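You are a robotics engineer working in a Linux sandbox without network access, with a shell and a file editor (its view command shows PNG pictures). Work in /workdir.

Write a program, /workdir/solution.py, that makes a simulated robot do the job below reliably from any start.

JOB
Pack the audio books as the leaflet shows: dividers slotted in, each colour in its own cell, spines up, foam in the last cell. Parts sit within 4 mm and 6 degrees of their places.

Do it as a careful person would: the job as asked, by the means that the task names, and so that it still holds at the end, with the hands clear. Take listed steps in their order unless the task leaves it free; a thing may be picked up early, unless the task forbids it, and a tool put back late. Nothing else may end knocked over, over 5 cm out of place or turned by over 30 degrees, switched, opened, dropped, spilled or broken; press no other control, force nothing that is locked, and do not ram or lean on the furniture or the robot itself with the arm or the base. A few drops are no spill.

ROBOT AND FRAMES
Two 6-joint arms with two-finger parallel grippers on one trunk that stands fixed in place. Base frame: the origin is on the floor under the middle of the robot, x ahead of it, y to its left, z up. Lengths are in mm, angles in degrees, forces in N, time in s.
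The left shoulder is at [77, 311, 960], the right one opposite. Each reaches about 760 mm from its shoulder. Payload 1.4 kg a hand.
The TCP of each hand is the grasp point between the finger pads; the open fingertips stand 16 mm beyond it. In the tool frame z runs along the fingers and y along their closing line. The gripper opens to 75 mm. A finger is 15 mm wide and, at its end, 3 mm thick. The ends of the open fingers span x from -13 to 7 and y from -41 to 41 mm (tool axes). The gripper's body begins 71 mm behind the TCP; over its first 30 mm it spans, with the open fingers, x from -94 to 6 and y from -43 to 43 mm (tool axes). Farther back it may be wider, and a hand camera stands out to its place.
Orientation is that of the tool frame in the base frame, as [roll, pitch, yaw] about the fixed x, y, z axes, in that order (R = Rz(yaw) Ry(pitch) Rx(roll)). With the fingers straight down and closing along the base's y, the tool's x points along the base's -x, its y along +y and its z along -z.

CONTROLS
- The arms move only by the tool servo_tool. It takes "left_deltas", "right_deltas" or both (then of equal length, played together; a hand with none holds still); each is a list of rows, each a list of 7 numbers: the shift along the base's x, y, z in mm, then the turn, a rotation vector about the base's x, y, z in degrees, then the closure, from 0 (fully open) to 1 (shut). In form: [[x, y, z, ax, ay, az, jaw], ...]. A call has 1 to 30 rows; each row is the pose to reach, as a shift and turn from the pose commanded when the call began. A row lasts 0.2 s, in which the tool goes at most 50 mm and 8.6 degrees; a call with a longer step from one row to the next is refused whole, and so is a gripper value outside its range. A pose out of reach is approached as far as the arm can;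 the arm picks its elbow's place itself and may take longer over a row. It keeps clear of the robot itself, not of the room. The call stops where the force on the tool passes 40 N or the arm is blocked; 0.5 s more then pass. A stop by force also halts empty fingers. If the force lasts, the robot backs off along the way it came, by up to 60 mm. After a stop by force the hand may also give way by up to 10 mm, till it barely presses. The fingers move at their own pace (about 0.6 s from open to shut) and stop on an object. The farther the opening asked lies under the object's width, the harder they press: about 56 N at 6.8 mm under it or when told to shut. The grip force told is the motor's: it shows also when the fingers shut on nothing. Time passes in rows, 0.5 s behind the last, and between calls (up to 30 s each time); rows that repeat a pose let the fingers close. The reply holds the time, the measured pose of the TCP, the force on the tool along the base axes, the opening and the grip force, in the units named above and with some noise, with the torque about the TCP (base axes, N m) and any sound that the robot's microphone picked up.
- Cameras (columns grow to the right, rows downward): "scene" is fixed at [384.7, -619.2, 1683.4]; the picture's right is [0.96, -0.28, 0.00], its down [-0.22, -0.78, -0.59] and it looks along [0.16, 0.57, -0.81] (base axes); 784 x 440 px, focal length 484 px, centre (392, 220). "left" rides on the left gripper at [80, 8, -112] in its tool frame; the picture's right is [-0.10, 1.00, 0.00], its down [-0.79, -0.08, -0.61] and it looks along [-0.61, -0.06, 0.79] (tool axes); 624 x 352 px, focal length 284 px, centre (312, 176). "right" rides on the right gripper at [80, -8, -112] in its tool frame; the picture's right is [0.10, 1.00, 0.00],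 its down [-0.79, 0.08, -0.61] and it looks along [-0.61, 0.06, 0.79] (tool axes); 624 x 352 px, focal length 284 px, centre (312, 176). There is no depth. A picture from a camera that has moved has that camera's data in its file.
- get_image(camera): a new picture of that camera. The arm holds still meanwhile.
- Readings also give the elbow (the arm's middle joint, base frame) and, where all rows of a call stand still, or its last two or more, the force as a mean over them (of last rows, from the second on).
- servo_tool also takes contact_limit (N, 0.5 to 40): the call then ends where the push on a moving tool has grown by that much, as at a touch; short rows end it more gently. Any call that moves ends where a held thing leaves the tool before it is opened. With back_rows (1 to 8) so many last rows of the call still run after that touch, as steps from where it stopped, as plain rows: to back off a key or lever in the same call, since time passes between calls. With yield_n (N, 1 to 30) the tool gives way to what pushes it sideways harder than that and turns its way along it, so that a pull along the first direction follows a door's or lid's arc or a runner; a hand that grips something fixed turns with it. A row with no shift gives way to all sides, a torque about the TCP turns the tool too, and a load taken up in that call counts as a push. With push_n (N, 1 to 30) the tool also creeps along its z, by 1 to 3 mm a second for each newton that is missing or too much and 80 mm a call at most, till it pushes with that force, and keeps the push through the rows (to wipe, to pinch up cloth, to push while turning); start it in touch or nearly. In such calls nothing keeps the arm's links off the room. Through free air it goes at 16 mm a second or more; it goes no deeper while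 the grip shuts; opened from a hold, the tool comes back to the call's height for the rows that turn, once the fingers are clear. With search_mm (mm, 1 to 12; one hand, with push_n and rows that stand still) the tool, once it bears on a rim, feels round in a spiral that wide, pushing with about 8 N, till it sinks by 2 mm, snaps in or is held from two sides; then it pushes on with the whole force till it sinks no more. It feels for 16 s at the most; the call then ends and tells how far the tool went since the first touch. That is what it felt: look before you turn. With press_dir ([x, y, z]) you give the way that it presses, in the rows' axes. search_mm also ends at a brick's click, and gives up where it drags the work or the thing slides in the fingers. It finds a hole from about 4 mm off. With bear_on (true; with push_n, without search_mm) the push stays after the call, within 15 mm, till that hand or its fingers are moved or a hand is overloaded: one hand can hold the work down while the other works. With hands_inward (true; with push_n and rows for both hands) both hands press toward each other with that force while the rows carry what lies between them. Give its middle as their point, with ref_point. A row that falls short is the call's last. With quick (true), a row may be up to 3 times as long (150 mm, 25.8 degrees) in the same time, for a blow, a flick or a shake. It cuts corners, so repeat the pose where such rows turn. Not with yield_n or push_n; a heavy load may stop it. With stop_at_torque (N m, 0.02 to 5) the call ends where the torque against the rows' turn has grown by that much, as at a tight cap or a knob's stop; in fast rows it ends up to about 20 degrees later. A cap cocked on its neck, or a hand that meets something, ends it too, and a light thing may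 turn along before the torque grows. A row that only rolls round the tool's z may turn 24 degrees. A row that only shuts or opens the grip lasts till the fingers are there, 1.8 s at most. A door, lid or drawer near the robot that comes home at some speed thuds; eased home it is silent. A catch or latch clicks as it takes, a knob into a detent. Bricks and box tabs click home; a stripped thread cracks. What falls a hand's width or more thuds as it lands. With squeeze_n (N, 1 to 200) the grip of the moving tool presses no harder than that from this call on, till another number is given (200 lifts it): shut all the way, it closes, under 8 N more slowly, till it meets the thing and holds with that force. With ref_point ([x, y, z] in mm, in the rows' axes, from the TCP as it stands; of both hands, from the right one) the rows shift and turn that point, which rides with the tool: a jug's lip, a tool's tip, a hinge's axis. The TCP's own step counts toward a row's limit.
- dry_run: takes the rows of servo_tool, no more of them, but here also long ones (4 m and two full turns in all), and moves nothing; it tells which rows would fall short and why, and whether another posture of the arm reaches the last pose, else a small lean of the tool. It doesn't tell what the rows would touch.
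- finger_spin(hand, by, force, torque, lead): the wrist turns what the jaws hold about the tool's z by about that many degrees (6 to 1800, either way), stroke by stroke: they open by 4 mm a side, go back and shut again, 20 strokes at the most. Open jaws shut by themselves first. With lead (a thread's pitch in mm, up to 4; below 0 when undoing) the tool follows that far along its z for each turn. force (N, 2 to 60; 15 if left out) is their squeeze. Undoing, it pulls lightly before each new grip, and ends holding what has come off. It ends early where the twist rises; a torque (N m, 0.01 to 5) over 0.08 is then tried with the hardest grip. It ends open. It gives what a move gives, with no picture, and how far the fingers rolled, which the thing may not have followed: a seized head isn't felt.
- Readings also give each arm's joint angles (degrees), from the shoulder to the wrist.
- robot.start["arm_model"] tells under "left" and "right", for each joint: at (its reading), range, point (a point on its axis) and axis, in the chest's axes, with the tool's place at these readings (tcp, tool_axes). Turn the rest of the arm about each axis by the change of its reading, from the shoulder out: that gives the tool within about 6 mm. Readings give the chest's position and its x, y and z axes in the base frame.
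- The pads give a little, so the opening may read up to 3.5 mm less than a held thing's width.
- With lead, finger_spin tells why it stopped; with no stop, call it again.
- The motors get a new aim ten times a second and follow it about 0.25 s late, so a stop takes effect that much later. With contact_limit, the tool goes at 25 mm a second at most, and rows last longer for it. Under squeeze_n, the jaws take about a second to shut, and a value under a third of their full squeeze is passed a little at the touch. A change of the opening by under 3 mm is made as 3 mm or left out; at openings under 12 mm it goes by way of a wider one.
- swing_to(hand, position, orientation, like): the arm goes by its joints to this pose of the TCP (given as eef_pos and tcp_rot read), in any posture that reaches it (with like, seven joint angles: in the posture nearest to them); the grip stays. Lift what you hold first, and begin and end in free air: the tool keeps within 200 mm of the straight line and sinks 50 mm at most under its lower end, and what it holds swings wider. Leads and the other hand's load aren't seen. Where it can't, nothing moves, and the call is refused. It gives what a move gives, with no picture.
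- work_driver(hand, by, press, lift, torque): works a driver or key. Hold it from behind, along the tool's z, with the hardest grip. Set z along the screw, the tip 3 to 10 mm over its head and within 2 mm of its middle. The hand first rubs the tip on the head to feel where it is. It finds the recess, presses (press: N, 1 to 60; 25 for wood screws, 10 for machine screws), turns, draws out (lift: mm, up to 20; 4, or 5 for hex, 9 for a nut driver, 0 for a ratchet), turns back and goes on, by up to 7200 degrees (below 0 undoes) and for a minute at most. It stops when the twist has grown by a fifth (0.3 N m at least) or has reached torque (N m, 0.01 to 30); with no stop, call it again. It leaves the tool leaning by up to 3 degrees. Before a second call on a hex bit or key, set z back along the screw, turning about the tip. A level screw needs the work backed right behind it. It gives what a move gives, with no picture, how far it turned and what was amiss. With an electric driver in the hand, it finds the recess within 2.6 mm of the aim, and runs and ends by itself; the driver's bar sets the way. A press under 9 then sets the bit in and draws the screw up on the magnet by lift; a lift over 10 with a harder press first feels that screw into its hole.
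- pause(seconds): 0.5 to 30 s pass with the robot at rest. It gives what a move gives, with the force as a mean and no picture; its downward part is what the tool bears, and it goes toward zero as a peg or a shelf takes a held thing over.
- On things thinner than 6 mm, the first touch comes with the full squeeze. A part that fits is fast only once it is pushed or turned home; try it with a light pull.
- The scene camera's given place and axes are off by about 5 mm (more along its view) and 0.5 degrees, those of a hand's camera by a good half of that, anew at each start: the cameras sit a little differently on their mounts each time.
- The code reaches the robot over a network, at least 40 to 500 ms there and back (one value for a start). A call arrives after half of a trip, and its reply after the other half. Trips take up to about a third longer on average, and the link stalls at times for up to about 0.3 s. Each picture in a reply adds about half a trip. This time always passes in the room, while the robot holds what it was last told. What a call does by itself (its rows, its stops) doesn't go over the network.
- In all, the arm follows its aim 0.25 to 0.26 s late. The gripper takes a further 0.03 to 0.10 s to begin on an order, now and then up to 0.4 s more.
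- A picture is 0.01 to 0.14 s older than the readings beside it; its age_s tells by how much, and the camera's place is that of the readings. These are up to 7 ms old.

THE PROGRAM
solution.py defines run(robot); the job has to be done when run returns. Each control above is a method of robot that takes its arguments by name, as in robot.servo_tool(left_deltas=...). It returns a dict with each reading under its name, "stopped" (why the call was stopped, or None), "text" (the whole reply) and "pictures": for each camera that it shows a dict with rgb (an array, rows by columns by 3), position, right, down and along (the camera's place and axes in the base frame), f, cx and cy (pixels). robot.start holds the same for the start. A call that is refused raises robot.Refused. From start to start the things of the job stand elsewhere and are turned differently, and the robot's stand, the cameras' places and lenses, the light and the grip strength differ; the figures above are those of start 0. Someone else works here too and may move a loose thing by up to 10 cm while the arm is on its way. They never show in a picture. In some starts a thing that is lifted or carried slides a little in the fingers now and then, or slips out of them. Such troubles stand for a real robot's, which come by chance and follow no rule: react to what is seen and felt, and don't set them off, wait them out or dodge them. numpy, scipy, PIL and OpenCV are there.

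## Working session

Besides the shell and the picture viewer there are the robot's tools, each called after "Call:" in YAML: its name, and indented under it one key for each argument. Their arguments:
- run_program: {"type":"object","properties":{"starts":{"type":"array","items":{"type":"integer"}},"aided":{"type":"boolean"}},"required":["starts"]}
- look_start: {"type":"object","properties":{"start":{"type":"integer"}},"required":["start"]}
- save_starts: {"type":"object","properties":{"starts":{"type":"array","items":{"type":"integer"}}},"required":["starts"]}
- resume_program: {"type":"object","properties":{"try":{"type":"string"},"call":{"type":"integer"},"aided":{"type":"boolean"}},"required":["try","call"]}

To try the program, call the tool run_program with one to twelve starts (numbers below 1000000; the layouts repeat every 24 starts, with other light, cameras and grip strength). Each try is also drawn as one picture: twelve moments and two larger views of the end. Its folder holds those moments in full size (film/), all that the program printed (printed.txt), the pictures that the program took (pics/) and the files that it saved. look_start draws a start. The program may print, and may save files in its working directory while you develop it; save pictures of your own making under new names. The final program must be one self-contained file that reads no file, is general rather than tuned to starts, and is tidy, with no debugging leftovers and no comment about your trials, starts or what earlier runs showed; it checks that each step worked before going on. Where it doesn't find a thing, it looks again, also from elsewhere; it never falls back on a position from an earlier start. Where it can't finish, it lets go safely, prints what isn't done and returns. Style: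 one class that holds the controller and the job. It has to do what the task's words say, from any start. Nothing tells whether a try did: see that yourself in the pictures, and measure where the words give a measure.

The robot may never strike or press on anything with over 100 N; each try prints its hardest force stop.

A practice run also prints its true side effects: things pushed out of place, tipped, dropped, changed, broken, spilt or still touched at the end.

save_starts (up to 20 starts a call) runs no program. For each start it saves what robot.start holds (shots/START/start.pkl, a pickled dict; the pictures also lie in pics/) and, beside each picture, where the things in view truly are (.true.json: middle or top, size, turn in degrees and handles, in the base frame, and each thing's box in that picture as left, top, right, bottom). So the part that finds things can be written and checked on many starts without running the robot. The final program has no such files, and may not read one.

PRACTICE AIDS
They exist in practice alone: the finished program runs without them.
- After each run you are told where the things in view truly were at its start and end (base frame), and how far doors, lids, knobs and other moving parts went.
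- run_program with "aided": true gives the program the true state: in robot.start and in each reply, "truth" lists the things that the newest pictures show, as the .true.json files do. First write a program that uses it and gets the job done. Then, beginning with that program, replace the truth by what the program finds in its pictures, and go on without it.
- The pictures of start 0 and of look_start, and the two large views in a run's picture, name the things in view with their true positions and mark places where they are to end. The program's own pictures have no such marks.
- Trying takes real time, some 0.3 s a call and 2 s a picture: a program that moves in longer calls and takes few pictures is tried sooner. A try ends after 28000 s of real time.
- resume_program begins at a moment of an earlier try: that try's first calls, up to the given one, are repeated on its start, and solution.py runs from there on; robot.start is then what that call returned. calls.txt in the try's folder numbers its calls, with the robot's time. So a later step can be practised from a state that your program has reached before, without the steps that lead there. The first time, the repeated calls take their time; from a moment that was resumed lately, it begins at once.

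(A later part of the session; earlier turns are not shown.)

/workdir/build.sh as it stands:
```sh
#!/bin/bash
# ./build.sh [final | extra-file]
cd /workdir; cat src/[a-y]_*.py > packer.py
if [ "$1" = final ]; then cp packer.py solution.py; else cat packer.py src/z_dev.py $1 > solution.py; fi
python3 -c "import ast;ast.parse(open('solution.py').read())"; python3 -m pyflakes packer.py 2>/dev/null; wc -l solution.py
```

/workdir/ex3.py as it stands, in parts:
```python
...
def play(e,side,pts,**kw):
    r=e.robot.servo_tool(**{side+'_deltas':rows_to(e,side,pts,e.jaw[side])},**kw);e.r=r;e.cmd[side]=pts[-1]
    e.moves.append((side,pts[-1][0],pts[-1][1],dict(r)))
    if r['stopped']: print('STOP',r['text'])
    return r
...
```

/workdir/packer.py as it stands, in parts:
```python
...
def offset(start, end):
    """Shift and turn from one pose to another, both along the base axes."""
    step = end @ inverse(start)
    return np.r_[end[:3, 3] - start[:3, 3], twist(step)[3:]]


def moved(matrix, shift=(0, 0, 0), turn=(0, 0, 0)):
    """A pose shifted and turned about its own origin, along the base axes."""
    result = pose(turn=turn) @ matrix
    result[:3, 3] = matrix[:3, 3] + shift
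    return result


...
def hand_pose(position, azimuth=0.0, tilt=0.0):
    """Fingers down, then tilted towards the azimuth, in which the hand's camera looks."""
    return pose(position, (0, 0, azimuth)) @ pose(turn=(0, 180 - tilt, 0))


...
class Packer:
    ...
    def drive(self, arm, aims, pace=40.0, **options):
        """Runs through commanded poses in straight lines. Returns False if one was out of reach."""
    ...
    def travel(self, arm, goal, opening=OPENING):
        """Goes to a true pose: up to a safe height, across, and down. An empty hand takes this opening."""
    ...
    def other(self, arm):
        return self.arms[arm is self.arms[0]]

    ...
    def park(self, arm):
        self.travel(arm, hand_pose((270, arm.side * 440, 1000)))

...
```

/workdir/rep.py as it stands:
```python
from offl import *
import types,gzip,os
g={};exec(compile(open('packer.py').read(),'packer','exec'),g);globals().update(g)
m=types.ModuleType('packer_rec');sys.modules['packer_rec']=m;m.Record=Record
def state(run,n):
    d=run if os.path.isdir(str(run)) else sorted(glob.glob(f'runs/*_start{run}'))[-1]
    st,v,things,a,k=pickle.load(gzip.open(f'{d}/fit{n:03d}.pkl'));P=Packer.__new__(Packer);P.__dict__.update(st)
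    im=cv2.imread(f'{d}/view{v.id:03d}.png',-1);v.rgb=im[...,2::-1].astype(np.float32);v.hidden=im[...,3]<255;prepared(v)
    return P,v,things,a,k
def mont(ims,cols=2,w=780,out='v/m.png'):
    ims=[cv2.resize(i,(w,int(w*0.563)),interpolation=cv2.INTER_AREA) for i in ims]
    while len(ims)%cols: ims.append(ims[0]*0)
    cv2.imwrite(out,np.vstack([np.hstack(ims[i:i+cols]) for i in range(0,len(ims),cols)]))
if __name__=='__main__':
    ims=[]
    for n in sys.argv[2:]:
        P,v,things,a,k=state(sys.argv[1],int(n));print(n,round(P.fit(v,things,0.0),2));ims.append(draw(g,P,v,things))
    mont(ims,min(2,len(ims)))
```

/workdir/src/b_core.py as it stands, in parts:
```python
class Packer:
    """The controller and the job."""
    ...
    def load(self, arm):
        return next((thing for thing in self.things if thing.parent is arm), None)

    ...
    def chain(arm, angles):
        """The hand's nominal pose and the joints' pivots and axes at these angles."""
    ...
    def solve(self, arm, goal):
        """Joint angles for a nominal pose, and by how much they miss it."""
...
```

View /workdir/v/m.png

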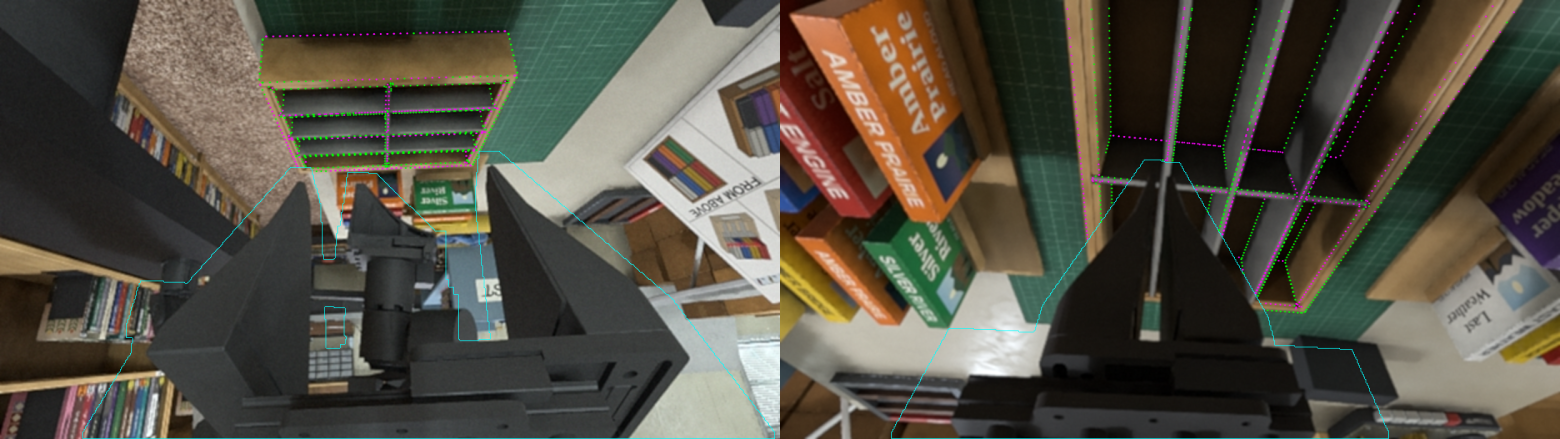

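```bash
cd /workdir; f=runs/010_start68/log.txt; awk '/INSPECT cross.*#96/,/INSPECT cross.*#150/' $f | grep -v '      fit' | cut -c1-150; echo; awk '/INSPECT yellow.*#277/,/INSPECT yellow.*#328/' $f | grep -v '      fit'| cut -c1-150;  echo; awk '/INSPECT white.*#435/,/INSPECT green.*#497/' $f | grep -v '      fit'| cut -c1-150
```

```text
INSPECT cross divider m=0.80 [ 1.6 -2.   2.2 -4.2  0.  -0.1] True #96
GRIP cross divider right along=-68 tilt=8 lean=0 serves=True cost=8 #96
   over m=0.76 [ 0.6 -1.4  0.7  0.2  0.2  0.1]
   closed 2.0
   shift [ -95.2 -301.    93.2] [ 139.7 -305.    87.1]
   settle [-120.3    0.1   68.3] [114.3  -0.2  82.3]
   seen [-123.1    1.    68.8] [111.9   0.8  67.7] in hand [-68.8   0.8  50.7   0.  168.7  -1.3] #108
   settle [-116.5    0.4   61.9] [117.8   0.8  79.4]
   shift [-115.1    2.1   53.7] [119.1   2.2  73.3]
   seen [-115.4    2.2   54.7] [118.9   2.2  73.4] in hand [-68.5   1.2  49.4  -0.  168.5  -2.1] #118
Trying again: the cross divider caught on the rim
   shift [-119.9   -1.9   88.9] [114.8  -1.2 102.3]
   settle [-116.3    0.1   73.5] [118.1  -0.1  89.6]
   seen [-116.1    0.2   72.8] [118.4  -0.3  89.5] in hand [-68.4   1.4  49.9  -0.1 168.7  -2.5] #123
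   settle [-116.1   -0.2   59. ] [118.2  -0.1  76.7]
   shift [-116.     0.2   53.1] [118.3   0.3  71.7]
   seen [-116.6    0.2   54.5] [118.1  -0.4  66.3] in hand [-68.8   1.5  50.4  -0.1 167.   -2.7] #131
Trying again: the cross divider caught on the rim
   shift [-119.1   -3.7   93.3] [115.8  -3.8 101.2]
   settle [-117.5    0.8   71.7] [116.9   0.4  88.5]
   seen [-119.     0.2   71.8] [115.5  -0.1  87. ] in hand [-67.5   1.6  50.7  -0.1 166.6  -2.9] #136
   settle [-116.8    0.1   59.7] [117.7  -0.1  76.1]
   shift [-114.6    1.3   53.9] [119.8   0.7  71.9]
   seen [-113.7    1.3   54.4] [120.6   0.8  73. ] in hand [-68.1   1.7  50.4  -0.1 166.7  -3.1] #143
   creep [-118.6   -0.8   44.5] [116.4  -0.7  46.7]
   seen [-118.    -0.7   45. ] [117.   -1.2  47.4] in hand [-68.8   1.7  49.8  -0.2 166.7  -3.1] #145
   creep [-117.8   -0.6   12.1] [117.2  -0.6  10.4]
INSPECT cross divider m=0.62 [-1.2 -0.1  1.3  1.9  0.3 -0.3] True #150

INSPECT yellow cassette m=0.82 [ 0.5  0.4  1.5  2.3 -0.6 -0.2] True #277
GRIP yellow cassette right along=-28 tilt=29 lean=0 serves=True cost=29 #277
   over m=0.61 [ 0.7 -1.4 -0.4  0.1  0.1 -0.1]
   closed 16.3
   shift [  29.3 -258.6   86.4] [ 138.2 -261.4   81.1]
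   settle [-0.1 25.2 75.8] [108.6  25.6  84. ]
   seen [-0.3 27.6 71.8] [108.4  29.   79.8] in hand [-28.2  -0.2  75.5   0.  151.2   0.2] #291
   settle [ 8.3 29.  81.1] [116.7  29.1  93.1]
   shift [ 9.7 28.8 53.4] [118.   28.6  66.4]
   seen [ 9.4 28.7 55.1] [117.7  28.4  68.2] in hand [-28.3  -0.   73.7  -0.1 151.2   0.2] #296
Trying again: the yellow cassette caught on the rim
   shift [ 8.6 28.5 94. ] [116.9  28.3 106.2]
   settle [ 9.6 29.  92.5] [117.9  29.2 104.4]
   seen [ 8.6 28.6 95.3] [117.1  28.6 105.8] in hand [-28.2   0.   70.8  -0.2 150.4   0.1] #301
   settle [ 7.3 29.4 83.1] [115.6  29.7  95.4]
   shift [ 9.  31.1 58. ] [117.2  31.2  71.9]
   wiggle [14.2 33.6 58.5] [122.1  33.5  74. ]
   seen [15.3 33.6 58.3] [123.1  33.5  74.1] in hand [-28.9  -0.   71.1  -0.2 150.6   0.2] #307
Trying again: the yellow cassette caught on the rim
   shift [10.6 29.3 91.8] [118.9  29.7 105. ]
   settle [ 8.8 28.9 94.8] [117.1  29.2 107. ]
   seen [ 8.2 28.3 94.1] [116.4  28.6 106.9] in hand [-28.   -0.   71.5  -0.2 150.8   0.3] #312
   settle [ 7.9 29.5 79.9] [116.3  29.7  91.7]
   shift [ 8.8 28.6 52.9] [117.   28.6  65.7]
   seen [ 8.7 28.6 52.7] [117.   28.5  65.2] in hand [-28.   -0.1  71.7  -0.2 150.6   0.4] #315
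   creep [ 2.4 30.2 54.5] [111.4  30.6  56.3]
   seen [ 3.2 30.2 53.1] [112.2  30.5  56.3] in hand [-28.1  -0.1  72.7  -0.2 151.3   0.5] #317
   wiggle [-0.  29.4 46.6] [109.   29.6  47.8]
   creep [ 2.7 30.8 52.9] [111.7  30.7  54.3]
   seen [ 3.  30.8 53.2] [112.   30.7  55. ] in hand [-28.   -0.2  72.3  -0.2 151.5   0.6] #320
   wiggle [ 2.  30.  48.3] [111.   29.7  49. ]
   creep [ 1.8 29.6 48.3] [110.8  29.4  48.6]
   seen [ 1.4 29.6 47.8] [110.4  29.4  46.6] in hand [-28.8  -0.1  73.1  -0.3 150.7   0.5] #323
   creep [ 0.6 29.  26.6] [109.6  28.9  25.8]
INSPECT yellow cassette m=0.86 [ 0.5 -0.3 -0.5  1.3 -0.2 -0.1] True #328

INSPECT white cassette m=0.90 [ 0.3  0.8  0.2  0.4 -0.6  0.1] True #435
GRIP green cassette left along=0 tilt=5 lean=0 serves=True cost=5 #435
   over m=0.74 [-0.4 -1.   0.7 -0.  -0.  -0.1]
   closed 16.2
   shift [-86.1 336.7  93. ] [ 22.9 335.4  90.2]
   settle [-109.2   55.2   93.5] [ -0.8  55.5 104.6]
   seen [-109.    56.1   95.3] [ -0.6  56.4 106.3] in hand [ -0.5  -0.1  68.2   0.1 174.9   0.3] #447
   settle [-108.5   57.5   59.4] [-0.1 57.5 71.3]
   shift [-108.4   56.8   47.3] [-0.  56.6 59.2]
   seen [-107.2   56.8   47.7] [ 1.2 56.6 59.1] in hand [ -1.7  -0.1  68.2   0.1 174.7   0.3] #450
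   creep [-106.8   56.5   52. ] [ 2.1 57.4 57.1]
   seen [-106.9   56.6   52. ] [ 2.  57.5 57.1] in hand [ -1.7  -0.1  68.2   0.1 174.7   0.3] #452
   wiggle [-105.7   56.    52.1] [ 3.2 57.  57. ]
   creep [-106.9   55.7   52.2] [ 2.1 55.8 56.2]
   seen [-106.9   55.5   52.3] [ 2.1 55.8 56.2] in hand [ -1.6  -0.1  68.2   0.1 174.7   0.3] #455
   wiggle [-107.6   54.    52.4] [ 1.3 54.  55.7]
   creep [-108.1   53.8   52.1] [ 0.9 53.8 55.1]
   seen [-108.    53.8   52.1] [ 1.  53.7 55.1] in hand [ -1.6  -0.1  68.2   0.1 174.7   0.3] #458
   wiggle [-111.6   52.3   50.9] [-2.6 51.9 52.2]
Trying again: the far end of the green cassette doesn't go in
   shift [-134.1   63.4   81.5] [-25.4  63.2  73.1]
   settle [-109.8   56.    91.5] [ -1.3  56.3 102.8]
   seen [-106.5   56.3   88.8] [  1.   56.4 107.1] in hand [ -0.6  -0.   68.2   0.2 178.2   0.2] #464
   settle [-106.4   56.4   61.9] [ 1.8 56.3 75.1]
   shift [-106.5   56.4   47. ] [ 1.7 56.3 60.1]
   seen [-105.2   56.3   46.7] [ 3.  56.3 59.9] in hand [ -1.6  -0.   68.6   0.2 178.3   0.2] #467
   creep [-108.1   56.8   53.1] [ 0.8 57.4 57.3]
   seen [-108.1   56.8   51.8] [ 0.8 57.4 56. ] in hand [ -1.7  -0.   69.9   0.1 178.3   0.2] #469
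   wiggle [-106.1   55.7   51.5] [ 2.8 55.9 55.7]
   creep [-109.1   55.2   52.1] [-0.2 55.2 55.1]
   seen [-109.2   55.3   52.1] [-0.3 55.3 55.1] in hand [ -1.6  -0.   70.    0.1 178.2   0.2] #472
   wiggle [-107.6   54.4   51.1] [ 1.3 54.6 54.5]
   creep [-108.9   54.7   51.7] [ 0.1 54.8 54.2]
   seen [-109.    54.7   51.7] [-0.1 54.7 54.2] in hand [ -1.6  -0.   70.    0.1 178.3   0.2] #475
   wiggle [-112.1   54.    50.2] [-3.2 53.6 51.6]
Trying again: the far end of the green cassette doesn't go in
   shift [-133.3   63.5   84.1] [-24.5  63.4  76.7]
   settle [-108.5   56.9   92.4] [ -0.1  57.1 103.8]
   seen [-105.3   56.6   90.4] [  2.   56.7 109.6] in hand [   0.6    0.    68.7   -0.1 -177.7   -0.1] #481
   settle [-106.6   56.6   60.7] [ 1.7 56.5 73.2]
   shift [-106.9   56.7   47.7] [ 1.4 56.6 60.1]
   seen [-105.7   56.7   47. ] [ 2.4 56.6 60.6] in hand [   0.3    0.    68.9   -0.1 -177.1   -0.1] #484
   creep [-108.9   57.6   53.6] [ 0.  57.5 58.3]
   seen [-109.    57.7   54.1] [-0.1 57.7 58.7] in hand [   0.3    0.    68.5   -0.1 -177.1   -0. ] #486
   wiggle [-107.5   55.8   55. ] [ 1.5 56.2 58.8]
   creep [-114.1   56.    37.1] [-5.1 55.8 37.2]
   seen [-114.1   56.    37.1] [-5.1 55.7 37.2] in hand [   0.3    0.    68.5   -0.1 -177.1   -0. ] #489
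   creep [-113.6   51.8   12.2] [-4.6 52.  11.3]
INSPECT green cassette m=0.75 [-0.   0.9  0.4 -0.6  0.9  0.1] True #497
```

```bash
cd /workdir; f=runs/010_start55/log.txt; awk '/INSPECT blue.*#322/,/INSPECT blue.*#405/' $f | grep -v '      fit' | cut -c1-130 | head -60; echo; awk '/INSPECT orange.*#584/,0' $f | cut -c1-150 | head -50
```

```text
INSPECT blue cassette m=0.79 [-1.  -0.1  1.   0.5 -0.4  0.1] True #322
GRIP blue cassette right along=-12 tilt=18 lean=0 serves=True cost=18 #322
   over m=0.42 [ 1.3 -1.2  0.5  0.  -0.1 -0.2]
   closed 16.2
   shift [ -87.6 -219.7   90.7] [  21.3 -219.5   86.9]
   settle [  0.1 -14.9  79.7] [108.8 -14.8  87.9]
   seen [ -1.6 -14.5  78.9] [107.  -14.3  87.7] in hand [-13.   -0.5  72.5  -0.2 161.8   0.5] #336
   settle [  8.5 -11.3  82.8] [116.8 -11.6  94.7]
   shift [  9.2 -12.   51.1] [117.5 -12.4  63.6]
   seen [  9.2 -11.9  51. ] [117.5 -12.4  63.3] in hand [-13.   -0.5  72.6  -0.2 161.7   0.5] #340
   creep [ 4.1 -8.6 56. ] [113.   -8.5  59.1]
   seen [ 5.6 -8.6 57. ] [114.4  -8.6  62.8] in hand [-12.6  -0.4  70.6  -0.3 163.2   0.5] #342
   wiggle [  2.7 -10.3  48.1] [111.6 -10.   51.4]
   creep [ 4.1 -9.5 56.2] [113.1  -9.5  58.9]
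   seen [ 4.1 -9.7 56.7] [113.   -9.7  61.4] in hand [-11.5  -0.4  69.4  -0.3 164.2   0.5] #345
   wiggle [  1.7 -13.4  45. ] [110.6 -13.3  47.5]
   creep [ 7.1 -7.9 59.7] [116.1  -7.8  62.8]
   seen [ 4.  -7.9 59.7] [112.9  -7.8  64.7] in hand [ -7.1  -0.4  68.4  -0.3 165.3   0.6] #348
   wiggle [ 0.2 -9.7 51.9] [109.2  -9.8  54.9]
Trying again: the far end of the blue cassette doesn't go in
   !! call 350 630.5 right hand out of reach, approached as far as the arm can: row 3 (row 3: the arm can't take that pose from th
   shift [10.1  1.2 88.8] [118.8   1.1  96.8]
   !! call 352 632.9 right hand out of reach, approached as far as the arm can: row 3 (row 3: the arm can't take that pose from th
   creep [  8.1 -13.   92.1] [116.4 -13.1 104.3]
   settle [  8.1 -13.   92.1] [116.4 -13.1 104.3]
   seen [ 10.3 -14.   92. ] [119.  -14.6  99.3] in hand [-12.   -0.5  70.2  -0.3 162.8   0.5] #357
   settle [  7.5 -11.5  81.5] [115.9 -11.5  93.3]
   shift [ 9.9 -9.5 59. ] [118.1  -9.5  72.6]
   wiggle [13.1 -8.3 59.2] [121.1  -8.4  74. ]
   seen [14.5 -7.8 57. ] [122.5  -7.9  72.2] in hand [-12.7  -0.6  72.2  -0.3 162.9   0.6] #365
Trying again: the blue cassette caught on the rim
   shift [ 14.9  -8.  101.4] [122.9  -8.  116.3]
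   settle [ 11.  -11.9  94.6] [119.2 -12.  107.1]
   seen [  5.2 -11.2  93.1] [114.2 -11.4  95.9] in hand [-12.9  -0.5  76.6  -0.5 157.7   0.8] #370
   settle [  8.5 -12.2  84. ] [116.8 -12.4  96.1]
   shift [  9.  -11.7  50.2] [117.3 -11.8  63. ]
   seen [  8.9 -11.7  50.8] [117.1 -11.8  63.5] in hand [-12.9  -0.6  76.1  -0.5 157.7   0.8] #375
   creep [  4.3 -10.1  55.4] [113.3 -10.   58.5]
   seen [  5.6 -10.1  56.2] [114.5 -10.1  61.2] in hand [-12.8  -0.6  74.6  -0.4 158.7   0.8] #377
   wiggle [ 4.8 -8.5 56. ] [113.8  -8.1  59.9]
   creep [ 5.3 -8.5 55.8] [114.3  -8.5  58.1]
   seen [ 5.4 -8.6 56.1] [114.4  -8.5  59.2] in hand [-12.4  -0.6  73.9  -0.4 159.    0.9] #380
   wiggle [ 6.2 -7.6 55.5] [115.2  -7.8  58.4]
   creep [ 5.8 -7.1 55.2] [114.8  -7.   57.7]
   seen [ 5.6 -7.1 56.6] [114.5  -7.   58. ] in hand [-12.8  -0.7  73.   -0.4 158.5   0.9] #383
   wiggle [ 7.2 -7.6 56.1] [116.1  -7.7  57.9]
Trying again: the far end of the blue cassette doesn't go in
   shift [ -5.4 -17.3  85.8] [103.5 -17.4  82.7]
   settle [  6.1 -11.8  92.4] [114.4 -11.5 104.1]
   seen [  4.9 -10.4  90. ] [113.6 -10.6  98.7] in hand [-12.8  -0.6  76.5  -0.5 157.    1.3] #389
   settle [  7.3 -12.2  82.7] [115.7 -12.1  94.5]
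   shift [  8.7 -11.4  51.8] [116.9 -11.3  64.6]
   seen [  7.  -11.   52.4] [115.4 -10.6  63.9] in hand [-12.3  -0.6  76.3  -0.5 156.3   1.3] #394
   creep [  3.2 -11.3  52.8] [112.2 -10.9  55.1]
   seen [  3.3 -11.4  53.7] [112.3 -10.8  55.9] in hand [-12.4  -0.6  75.4  -0.5 156.3   1.3] #396
   wiggle [  2.5 -11.   49.8] [111.5 -10.8  50.7]
   creep [ -0.2 -12.6  48.3] [108.8 -12.5  48.4]
   seen [  1.3 -12.7  48.2] [110.3 -12.7  50.2] in hand [-12.7  -0.6  74.8  -0.5 157.3   1.4] #399
   creep [  4.4 -11.1  25.3] [113.4 -11.1  26. ]
INSPECT blue cassette m=0.62 [ 0.1  1.1  0.  -1.6  1.1  0.8] True #405

INSPECT orange cassette m=0.53 [ 0.5 -0.5 -2.9 -0.5 -1.2  0.6] True #584
GRIP purple cassette left along=0 tilt=5 lean=0 serves=True cost=5 #584
      fit 297 view 164 left rackx3 m=0.59 z=1.6
   over m=0.73 [-0.2 -0.1  1.2 -0.3 -0.1 -0.3]
   closed 16.2
   !! call 591 1066.8 stopped in row 5 (left hand): the held thing left the tool; the commanded pose is now the measured one [[424.2, 272.6, 859.1]]
Trying again: the purple cassette slipped out of the fingers
      fit 298 view 165 left rackx21 m=0.59 z=3.0
      fit 299 view 166 left rackx21 m=0.59 z=2.7
      fit 300 view 167 left rackx21 m=0.56 z=2.6
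SEARCH 1 purple cassette [413.8 263.7 789.4]
      fit 301 view 167 left cassettex1 m=0.87 z=1.7
GRIP purple cassette left along=0 tilt=5 lean=0 serves=True cost=5 #599
      fit 302 view 168 left rackx3 m=0.60 z=2.6
   over m=0.74 [ 0.2  0.2 -0.9  0.  -0.2  0. ]
   closed 16.2
   shift [-90.9 253.2  91.3] [ 18.  252.9  88.5]
   settle [-114.5   31.2   93. ] [ -5.9  29.4 101.2]
      fit 303 view 169 right boxx17 m=0.50 z=2.6
      fit 304 view 169 right cassettex1 m=0.45 z=1.5
      fit 305 view 170 left boxx17 m=0.54 z=5.4
      fit 306 view 170 left cassettex1 m=0.63 z=2.6
   seen [-115.3   37.3   95.7] [ -6.6  35.4 104.4] in hand [  0.2  -0.1  70.7  -0.2 174.9  -0.2] #612
   !! call 617 1118.6 stopped in row 7 (left hand): the arm was blocked; the commanded pose is now the measured one [[386.9, 9.7, 882.5]]
Trying again: the left hand ran into something
   shift [-108.7   13.    92.2] [ -0.2  14.8 102.3]
   settle [ -99.5 -100.2   75.3] [  8.8 -92.7  85. ]
      fit 307 view 171 right boxx17 m=0.25 z=2.3
      fit 308 view 171 right rackx21 m=0.31 z=2.8
      fit 309 view 171 right boxx17 m=0.25 z=2.3
Trying again: the box isn't where it was
   shift [-99.  -99.5  76.8] [  9.3 -92.5  87.2]
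   place box [ 454.8 -110.1] 12 0.45
      fit 310 view 172 scene boxx17 m=0.65 z=0.8
      fit 311 view 174 right boxx17 m=0.39 z=2.6
Trying again: no wall of the box can be gripped
   !! call 632 1154.2 left hand out of reach, approached as far as the arm can: row 15 (row 15: joint 4 at its end (1 is at the shoulder); short by 33
   !! call 633 1155.3 left hand out of reach, approached as far as the arm can: row 2 (row 2: joint 4 at its end (1 is at the shoulder); short by 7.0 
   !! call 634 1156.2 left hand out of reach, approached as far as the arm can: row 1 (row 1: joint 4 at its end (1 is at the shoulder); short by 3.0 
   !! call 635 1157.3 left hand out of reach, approached as far as the arm can: row 2 (row 2: joint 4 at its end (1 is at the shoulder); short by 6.0 
   !! call 636 1158.2 left hand out of reach, approached as far as the arm can: row 1 (row 1: joint 4 at its end (1 is at the shoulder); short by 3.0 
   !! call 637 1159.3 left hand out of reach, approached as far as the arm can: row 2 (row 2: joint 4 at its end (1 is at the shoulder); short by 8.0 
   creep [-102.9   25.4   92.9] [  5.3  24.7 105.7]
   settle [-102.9   25.4   92.9] [  5.3  24.7 105.7]
      fit 312 view 175 right boxx17 m=0.46 z=6.0
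      fit 313 view 175 right cassettex1 m=0.45 z=0.9
      fit 314 view 176 left boxx17 m=0.40 z=6.7
      fit 315 view 176 left cassettex1 m=0.56 z=0.5
   seen [-104.4   30.9   96.3] [  4.3  29.4 104.4] in hand [ -0.9  -0.   70.4  -0.2 172.8  -0.3] #639
   !! call 640 1161.8 left hand out of reach, approached as far as the arm can: row 2 (row 2: joint 4 at its end (1 is at the shoulder); short by 9.0 
```

```bash
cd /workdir; sed -n '611,620p' runs/010_start55/calls.txt | cut -c1-420; grep -E '^   !! call 6(1|2)' runs/010_start55/log.txt | cut -c1-250; export OMP_NUM_THREADS=1 OPENBLAS_NUM_THREADS=1; python3 rep.py 55 303 305 307 310
```

```text
611 1104.4 s get_image
612 1105.1 s get_image
613 1108.6 s servo_tool
614 1111.5 s servo_tool
615 1114.0 s servo_tool
616 1116.5 s servo_tool
617 1118.6 s servo_tool
618 1120.3 s servo_tool
619 1121.4 s servo_tool
620 1122.9 s servo_tool
   !! call 617 1118.6 stopped in row 7 (left hand): the arm was blocked; the commanded pose is now the measured one [[386.9, 9.7, 882.5]]
303 0.5
305 0.54
307 0.25
310 0.65
```

View /workdir/v/m.png

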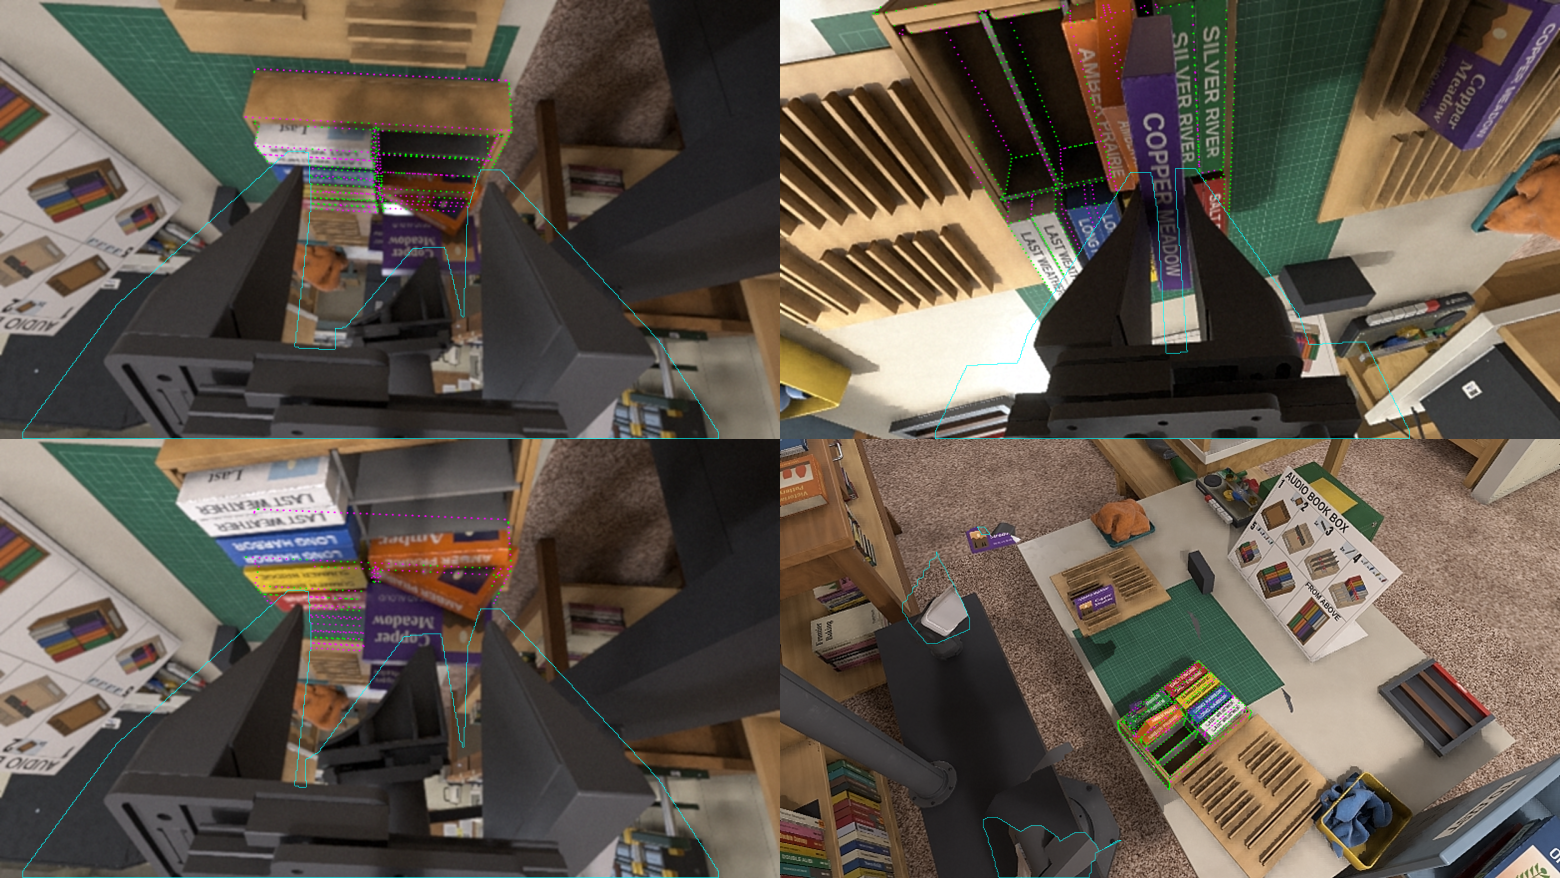

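```bash
cd /workdir; f=runs/010_start55/log.txt; awk '/INSPECT orange.*#553/,/INSPECT orange.*#584/' $f | cut -c1-130 | head -60; export OMP_NUM_THREADS=1 OPENBLAS_NUM_THREADS=1; python3 rep.py 55 292 294 295 296
```

```text
INSPECT orange cassette m=0.86 [ 0.4 -1.2 -0.1  0.4 -0.7  0.2] True #553
GRIP orange cassette right along=-5 tilt=12 lean=0 serves=True cost=12 #553
      fit 281 view 155 right rackx2 m=0.45 z=2.4
   over m=0.58 [-0.7  0.3 -1.  -0.4 -0.5 -0.1]
   closed 16.2
   shift [  48.7 -217.7  100.3] [ 157.7 -218.2   99.7]
   settle [-108.    26.6   90.7] [  0.4  26.6 102.5]
      fit 282 view 156 left boxx16 m=0.65 z=1.3
      fit 283 view 156 left cassettex1 m=0.65 z=1.4
      fit 284 view 157 right boxx16 m=0.55 z=3.2
      fit 285 view 157 right cassettex1 m=0.00 
      fit 286 view 157 right cassettex1 m=0.78 z=0.9
   seen [-101.6   28.4   83.8] [  6.   28.8 101. ] in hand [ -6.   -0.1  78.1   0.2 170.3   0.3] #564
   settle [-108.4   29.7   82.8] [-0.1 29.3 94.8]
   shift [-108.6   29.6   49.2] [-0.3 29.1 61.7]
      fit 287 view 158 left boxx16 m=0.67 z=0.9
      fit 288 view 158 left cassettex1 m=0.55 z=1.3
   seen [-108.2   29.5   47.2] [-0.5 28.9 63.7] in hand [ -3.4   0.1  78.4   0.1 172.5   0.2] #568
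   creep [-112.3   32.    54.3] [-3.3 31.9 56. ]
      fit 289 view 159 left boxx16 m=0.67 z=1.1
      fit 290 view 159 left cassettex1 m=0.55 z=0.9
   seen [-110.3   32.4   54.2] [-1.3 32.1 57.8] in hand [ -3.9   0.   77.7   0.1 173.5   0.3] #570
   wiggle [-112.7   30.6   48.6] [-3.7 30.6 50.7]
   creep [-112.5   30.5   53.1] [-3.5 30.3 54.3]
      fit 291 view 160 left boxx16 m=0.67 z=0.9
      fit 292 view 160 left cassettex1 m=0.49 z=1.2
   seen [-114.4   30.5   52.7] [-5.5 30.3 54.5] in hand [ -1.6   0.   77.8   0.1 173.8   0.3] #573
   wiggle [-116.3   30.4   49.9] [-7.3 30.5 51.1]
   creep [-115.1   29.6   49.8] [-6.1 29.3 50.8]
      fit 293 view 161 left boxx16 m=0.66 z=1.0
      fit 294 view 161 left cassettex1 m=0.47 z=0.2
   seen [-114.7   29.5   49.2] [-5.7 29.3 50.7] in hand [ -1.6   0.   78.1   0.1 174.1   0.3] #576
   creep [-102.4   32.6   24.3] [ 6.5 32.5 27.8]
   !! call 581 1048.8 right hand out of reach, approached as far as the arm can: row 1 (row 1: the arm can't take that pose from t
      fit 295 view 162 left boxx17 m=0.63 z=1.5
      fit 296 view 163 right boxx17 m=0.50 z=6.6
INSPECT orange cassette m=0.53 [ 0.5 -0.5 -2.9 -0.5 -1.2  0.6] True #584
292 0.49
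294 0.47
295 0.63
296 0.5
```

View /workdir/v/m.png

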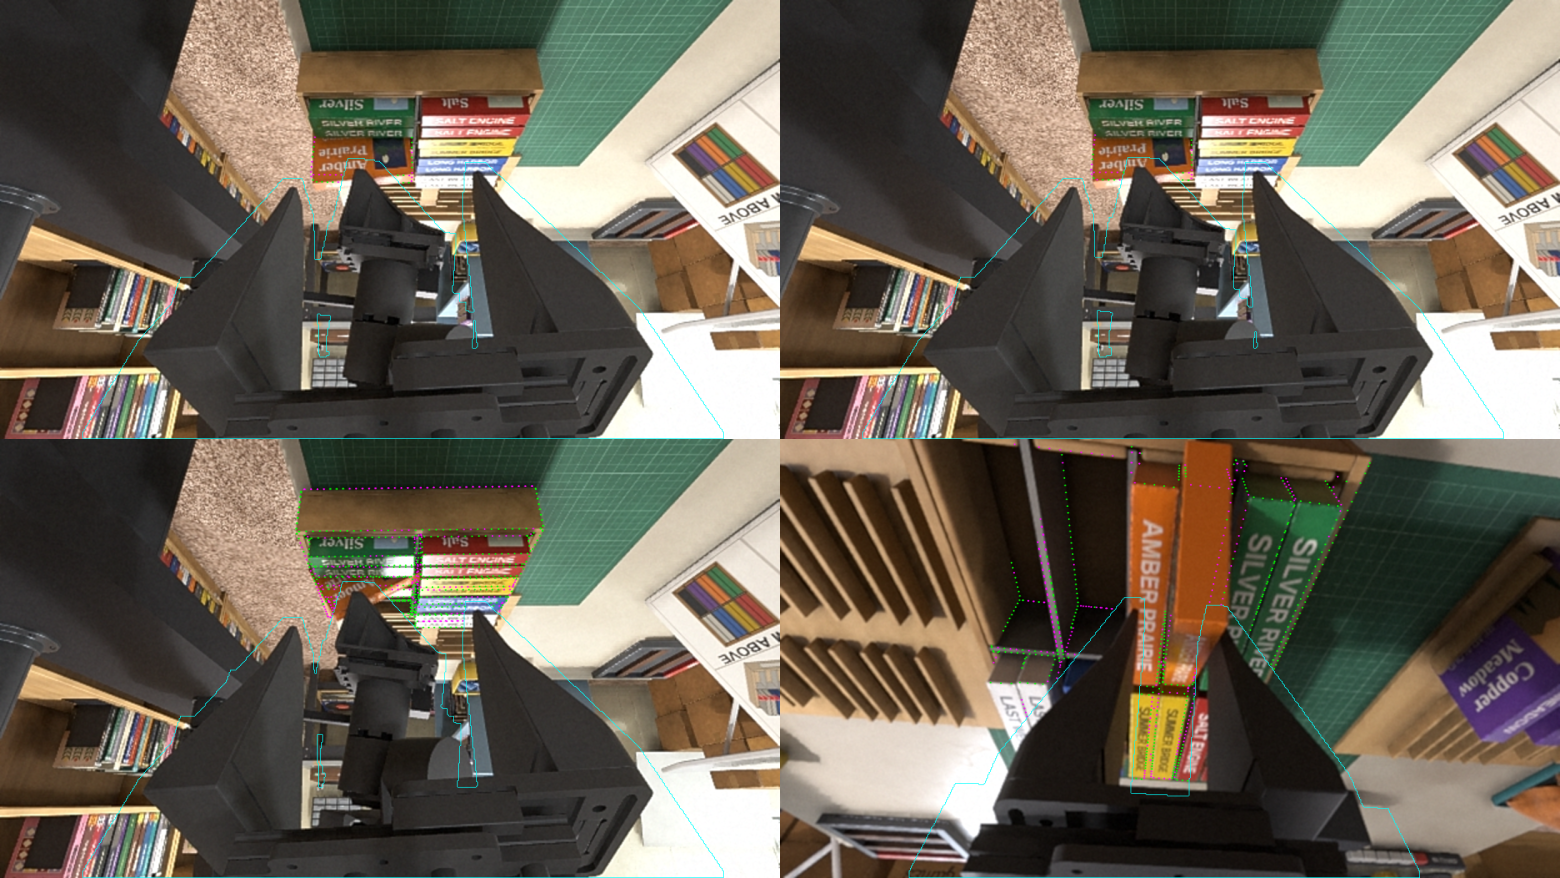

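```bash
cd /workdir; cat > ex5.py <<'EOF'
def _main(P):
    rng=np.random.default_rng(1);out=[]
    for arm,pos,tilt in((P.arms[0],(400,60,900),8),(P.arms[1],(500,-40,900),28),(P.arms[0],(520,30,900),28)):
        P.park(P.other(arm))
        base=hand_pose(pos,0,tilt);P.travel(arm,base);base=arm.command;rows=[]
        for k in range(70):
            size=rng.choice([2,4,8,14])
            aim=moved(arm.command,rng.normal(size=3)*size*0.6,rng.normal(size=3)*size*0.12)
            o=offset(aim,base);aim=moved(aim,o[:3]*0.15,o[3:]*0.15)
            P.drive(arm,[aim],pace=rng.choice([3,8]))
            rows.append((arm.command,arm.reading,arm.angles))
            if k%10==9:
                P.drive(arm,[arm.command]);rows.append((arm.command,arm.reading,arm.angles))
        out.append((arm,rows))
    pickle.dump(out,open('play.pkl','wb'))
EOF
./build.sh ex5.py
```

```text
1626 solution.py
```

Call:
run_program:
  starts: [1,2]

```text
start 1: the program ran to its end; ended at 296 s after 237 calls; force stops 0; side effects: none; picture: runs/011_start1/film.png
truly, at the start (base frame, mm): cassette box middle [697.0, -3.0, 768.0], turned 92.0 degrees; comb divider middle [495.0, 392.0, 770.0], turned 0.0 degrees; cross divider middle [495.0, 432.0, 770.0], turned 0.0 degrees; cross divider middle [495.0, -332.0, 770.0], turned 0.0 degrees; cross divider middle [495.0, -372.0, 770.0], turned 0.0 degrees; boxed cassette middle [429.0, -205.0, 781.0], turned -90.0 degrees; boxed cassette middle [561.0, 345.0, 781.0], turned -90.0 degrees; boxed cassette middle [561.0, -285.0, 781.0], turned -90.0 degrees; boxed cassette middle [561.0, 305.0, 781.0], turned -90.0 degrees; boxed cassette middle [429.0, -245.0, 781.0], turned -90.0 degrees; boxed cassette middle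 [429.0, 345.0, 781.0], turned -90.0 degrees; boxed cassette middle [429.0, -285.0, 781.0], turned -90.0 degrees; boxed cassette middle [561.0, 265.0, 781.0], turned -90.0 degrees; boxed cassette middle [429.0, 305.0, 781.0], turned -90.0 degrees; boxed cassette middle [561.0, -205.0, 781.0], turned -90.0 degrees; boxed cassette middle [429.0, -165.0, 781.0], turned -90.0 degrees
truly, at the end (base frame, mm): cassette box middle [697.0, -3.0, 768.0], turned 92.0 degrees; comb divider middle [495.0, 392.0, 770.0], turned 0.0 degrees; cross divider middle [495.0, 432.0, 770.0], turned 0.0 degrees; cross divider middle [495.0, -332.0, 770.0], turned 0.0 degrees; cross divider middle [495.0, -372.0, 770.0], turned 0.0 degrees; boxed cassette middle [429.0, -205.0, 781.0], turned -90.0 degrees; boxed cassette middle [561.0, 345.0, 781.0], turned -90.0 degrees; boxed cassette middle [561.0, -285.0, 781.0], turned -90.0 degrees; boxed cassette middle [561.0, 305.0, 781.0], turned -90.0 degrees; boxed cassette middle [429.0, -245.0, 781.0], turned -90.0 degrees; boxed cassette middle [429.0, 345.0, 781.0], turned -90.0 degrees; boxed cassette middle [429.0, -285.0, 781.0], turned -90.0 degrees; boxed cassette middle [561.0, 265.0, 781.0], turned -90.0 degrees; boxed cassette middle [429.0, 305.0, 781.0], turned -90.0 degrees; boxed cassette middle [561.0, -205.0, 781.0], turned -90.0 degrees; boxed cassette middle [429.0, -165.0, 781.0], turned -90.0 degrees

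start 2: the program ran to its end; ended at 275 s after 237 calls; force stops 0; side effects: none; picture: runs/011_start2/film.png
truly, at the start (base frame, mm): cassette box middle [597.0, 65.0, 768.0], turned -87.0 degrees; comb divider middle [495.0, 441.0, 770.0], turned 0.0 degrees; cross divider middle [495.0, 481.0, 770.0], turned 0.0 degrees; cross divider middle [495.0, -282.0, 770.0], turned 0.0 degrees; cross divider middle [495.0, -322.0, 770.0], turned 0.0 degrees; boxed cassette middle [429.0, -155.0, 781.0], turned -90.0 degrees; boxed cassette middle [561.0, 394.0, 781.0], turned -90.0 degrees; boxed cassette middle [561.0, -235.0, 781.0], turned -90.0 degrees; boxed cassette middle [561.0, 354.0, 781.0], turned -90.0 degrees; boxed cassette middle [429.0, -195.0, 781.0], turned -90.0 degrees; boxed cassette middle [429.0, 394.0, 781.0], turned -90.0 degrees; boxed cassette middle [429.0, -235.0, 781.0], turned -90.0 degrees; boxed cassette middle [561.0, 314.0, 781.0], turned -90.0 degrees; boxed cassette middle [429.0, 354.0, 781.0], turned -90.0 degrees; boxed cassette middle [561.0, -155.0, 781.0], turned -90.0 degrees; boxed cassette middle [429.0, -115.0, 781.0], turned -90.0 degrees
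truly, at the end (base frame, mm): cassette box middle [597.0, 65.0, 768.0], turned -87.0 degrees; comb divider middle [495.0, 441.0, 770.0], turned 0.0 degrees; cross divider middle [495.0, 481.0, 770.0], turned 0.0 degrees; cross divider middle [495.0, -282.0, 770.0], turned 0.0 degrees; cross divider middle [495.0, -322.0, 770.0], turned 0.0 degrees; boxed cassette middle [429.0, -155.0, 781.0], turned -90.0 degrees; boxed cassette middle [561.0, 394.0, 781.0], turned -90.0 degrees; boxed cassette middle [561.0, -235.0, 781.0], turned -90.0 degrees; boxed cassette middle [561.0, 354.0, 781.0], turned -90.0 degrees; boxed cassette middle [429.0, -195.0, 781.0], turned -90.0 degrees; boxed cassette middle [429.0, 394.0, 781.0], turned -90.0 degrees; boxed cassette middle [429.0, -235.0, 781.0], turned -90.0 degrees; boxed cassette middle [561.0, 314.0, 781.0], turned -90.0 degrees; boxed cassette middle [429.0, 354.0, 781.0], turned -90.0 degrees; boxed cassette middle [561.0, -155.0, 781.0], turned -90.0 degrees; boxed cassette middle [429.0, -115.0, 781.0], turned -90.0 degrees
```

```bash
cd /workdir; export OMP_NUM_THREADS=1 OPENBLAS_NUM_THREADS=1; cat > t11.py <<'EOF'
from rep import *
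import matplotlib; matplotlib.use('Agg'); import matplotlib.pyplot as plt
def jac(arm,q):
    hand,piv,ax=Packer.chain(arm,q);return np.vstack([np.radians(np.cross(ax,hand[:3,3]-piv).T),ax.T])
fig,axs=plt.subplots(4,6,figsize=(19,10))
r=0
for s in(1,2):
  for arm,rows in pickle.load(open(f'runs/011_start{s}/play.pkl','rb'))[:2]:
    lag=np.array([np.linalg.solve(jac(arm,q),offset(rd,c)) for c,rd,q in rows])
    dq=np.array([np.linalg.solve(jac(arm,b[2]),offset(a[1],b[1])) for a,b in zip(rows,rows[1:])])
    for j in range(6): axs[r,j].plot(dq[:,j],lag[1:,j],'.');axs[r,j].grid()
    r+=1
plt.tight_layout();plt.savefig('v/m.png',dpi=80)
EOF
python3 t11.py
```

```text
Traceback (most recent call last):
  File "/workdir/t11.py", line 2, in <module>
    import matplotlib; matplotlib.use('Agg'); import matplotlib.pyplot as plt
    ^^^^^^^^^^^^^^^^^
ModuleNotFoundError: No module named 'matplotlib'
```

View /workdir/v/m.png

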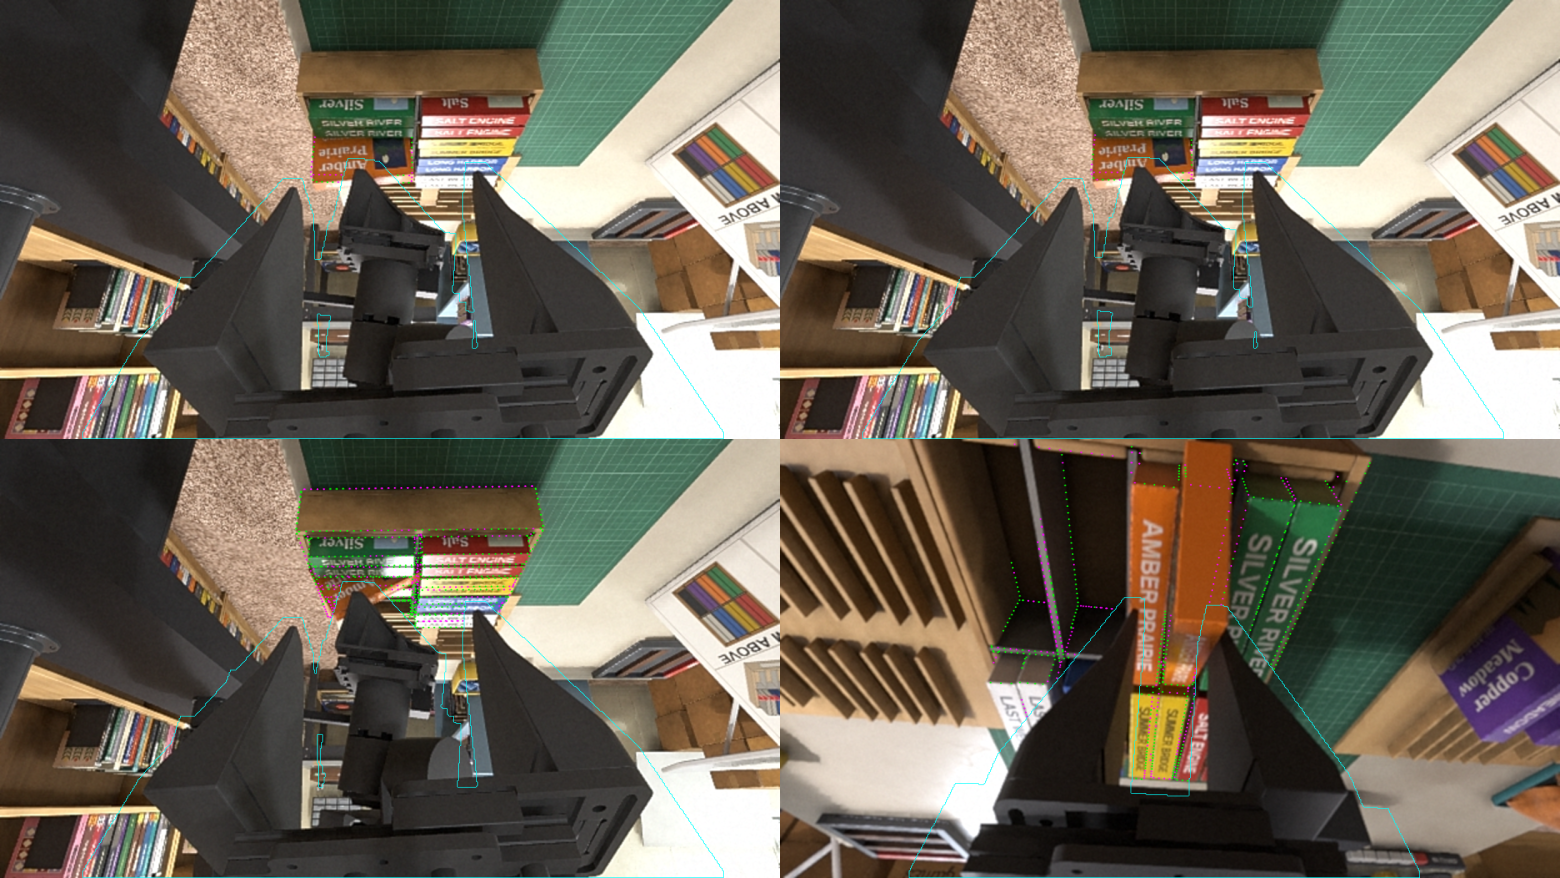

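```bash
cd /workdir; export OMP_NUM_THREADS=1 OPENBLAS_NUM_THREADS=1; cat > plot.py <<'EOF'
import numpy as np,cv2
def scatter(x,y,xr,yr,w=250,h=200,title='',step=0.5,col=None):
    im=np.full((h,w,3),255,np.uint8);X=lambda v:int((v-xr[0])/(xr[1]-xr[0])*w);Y=lambda v:int(h-(v-yr[0])/(yr[1]-yr[0])*h)
    for v in np.arange(np.ceil(xr[0]/step),xr[1]/step)*step: cv2.line(im,(X(v),0),(X(v),h),(150,)*3 if abs(v)<1e-6 else (230,)*3)
    for v in np.arange(np.ceil(yr[0]/step),yr[1]/step)*step: cv2.line(im,(0,Y(v)),(w,Y(v)),(150,)*3 if abs(v)<1e-6 else (230,)*3)
    for i,(a,b) in enumerate(zip(x,y)): cv2.circle(im,(X(np.clip(a,*xr)),Y(np.clip(b,*yr))),2,(200,0,0) if col is None else col[i],-1)
    cv2.putText(im,title,(3,12),0,0.4,(0,0,0));cv2.rectangle(im,(0,0),(w-1,h-1),(0,0,0));return im
EOF
cat > t11.py <<'EOF'
from rep import *
from plot import *
def jac(arm,q):
    hand,piv,ax=Packer.chain(arm,q);return np.vstack([np.radians(np.cross(ax,hand[:3,3]-piv).T),ax.T])
R=[]
for s in(1,2):
  for arm,rows in pickle.load(open(f'runs/011_start{s}/play.pkl','rb'))[:2]:
    lag=np.array([np.linalg.solve(jac(arm,q),offset(rd,c)) for c,rd,q in rows])
    dq=np.array([np.linalg.solve(jac(arm,b[2]),offset(a[1],b[1])) for a,b in zip(rows,rows[1:])])
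    R.append(np.hstack([scatter(dq[:,j],lag[1:,j],(-2.5,2.5),(-2,2),title=f'{s} {arm.name} j{j+1}') for j in range(6)]))
cv2.imwrite('v/m.png',np.vstack(R))
EOF
python3 t11.py
```

```text
(no output)
```

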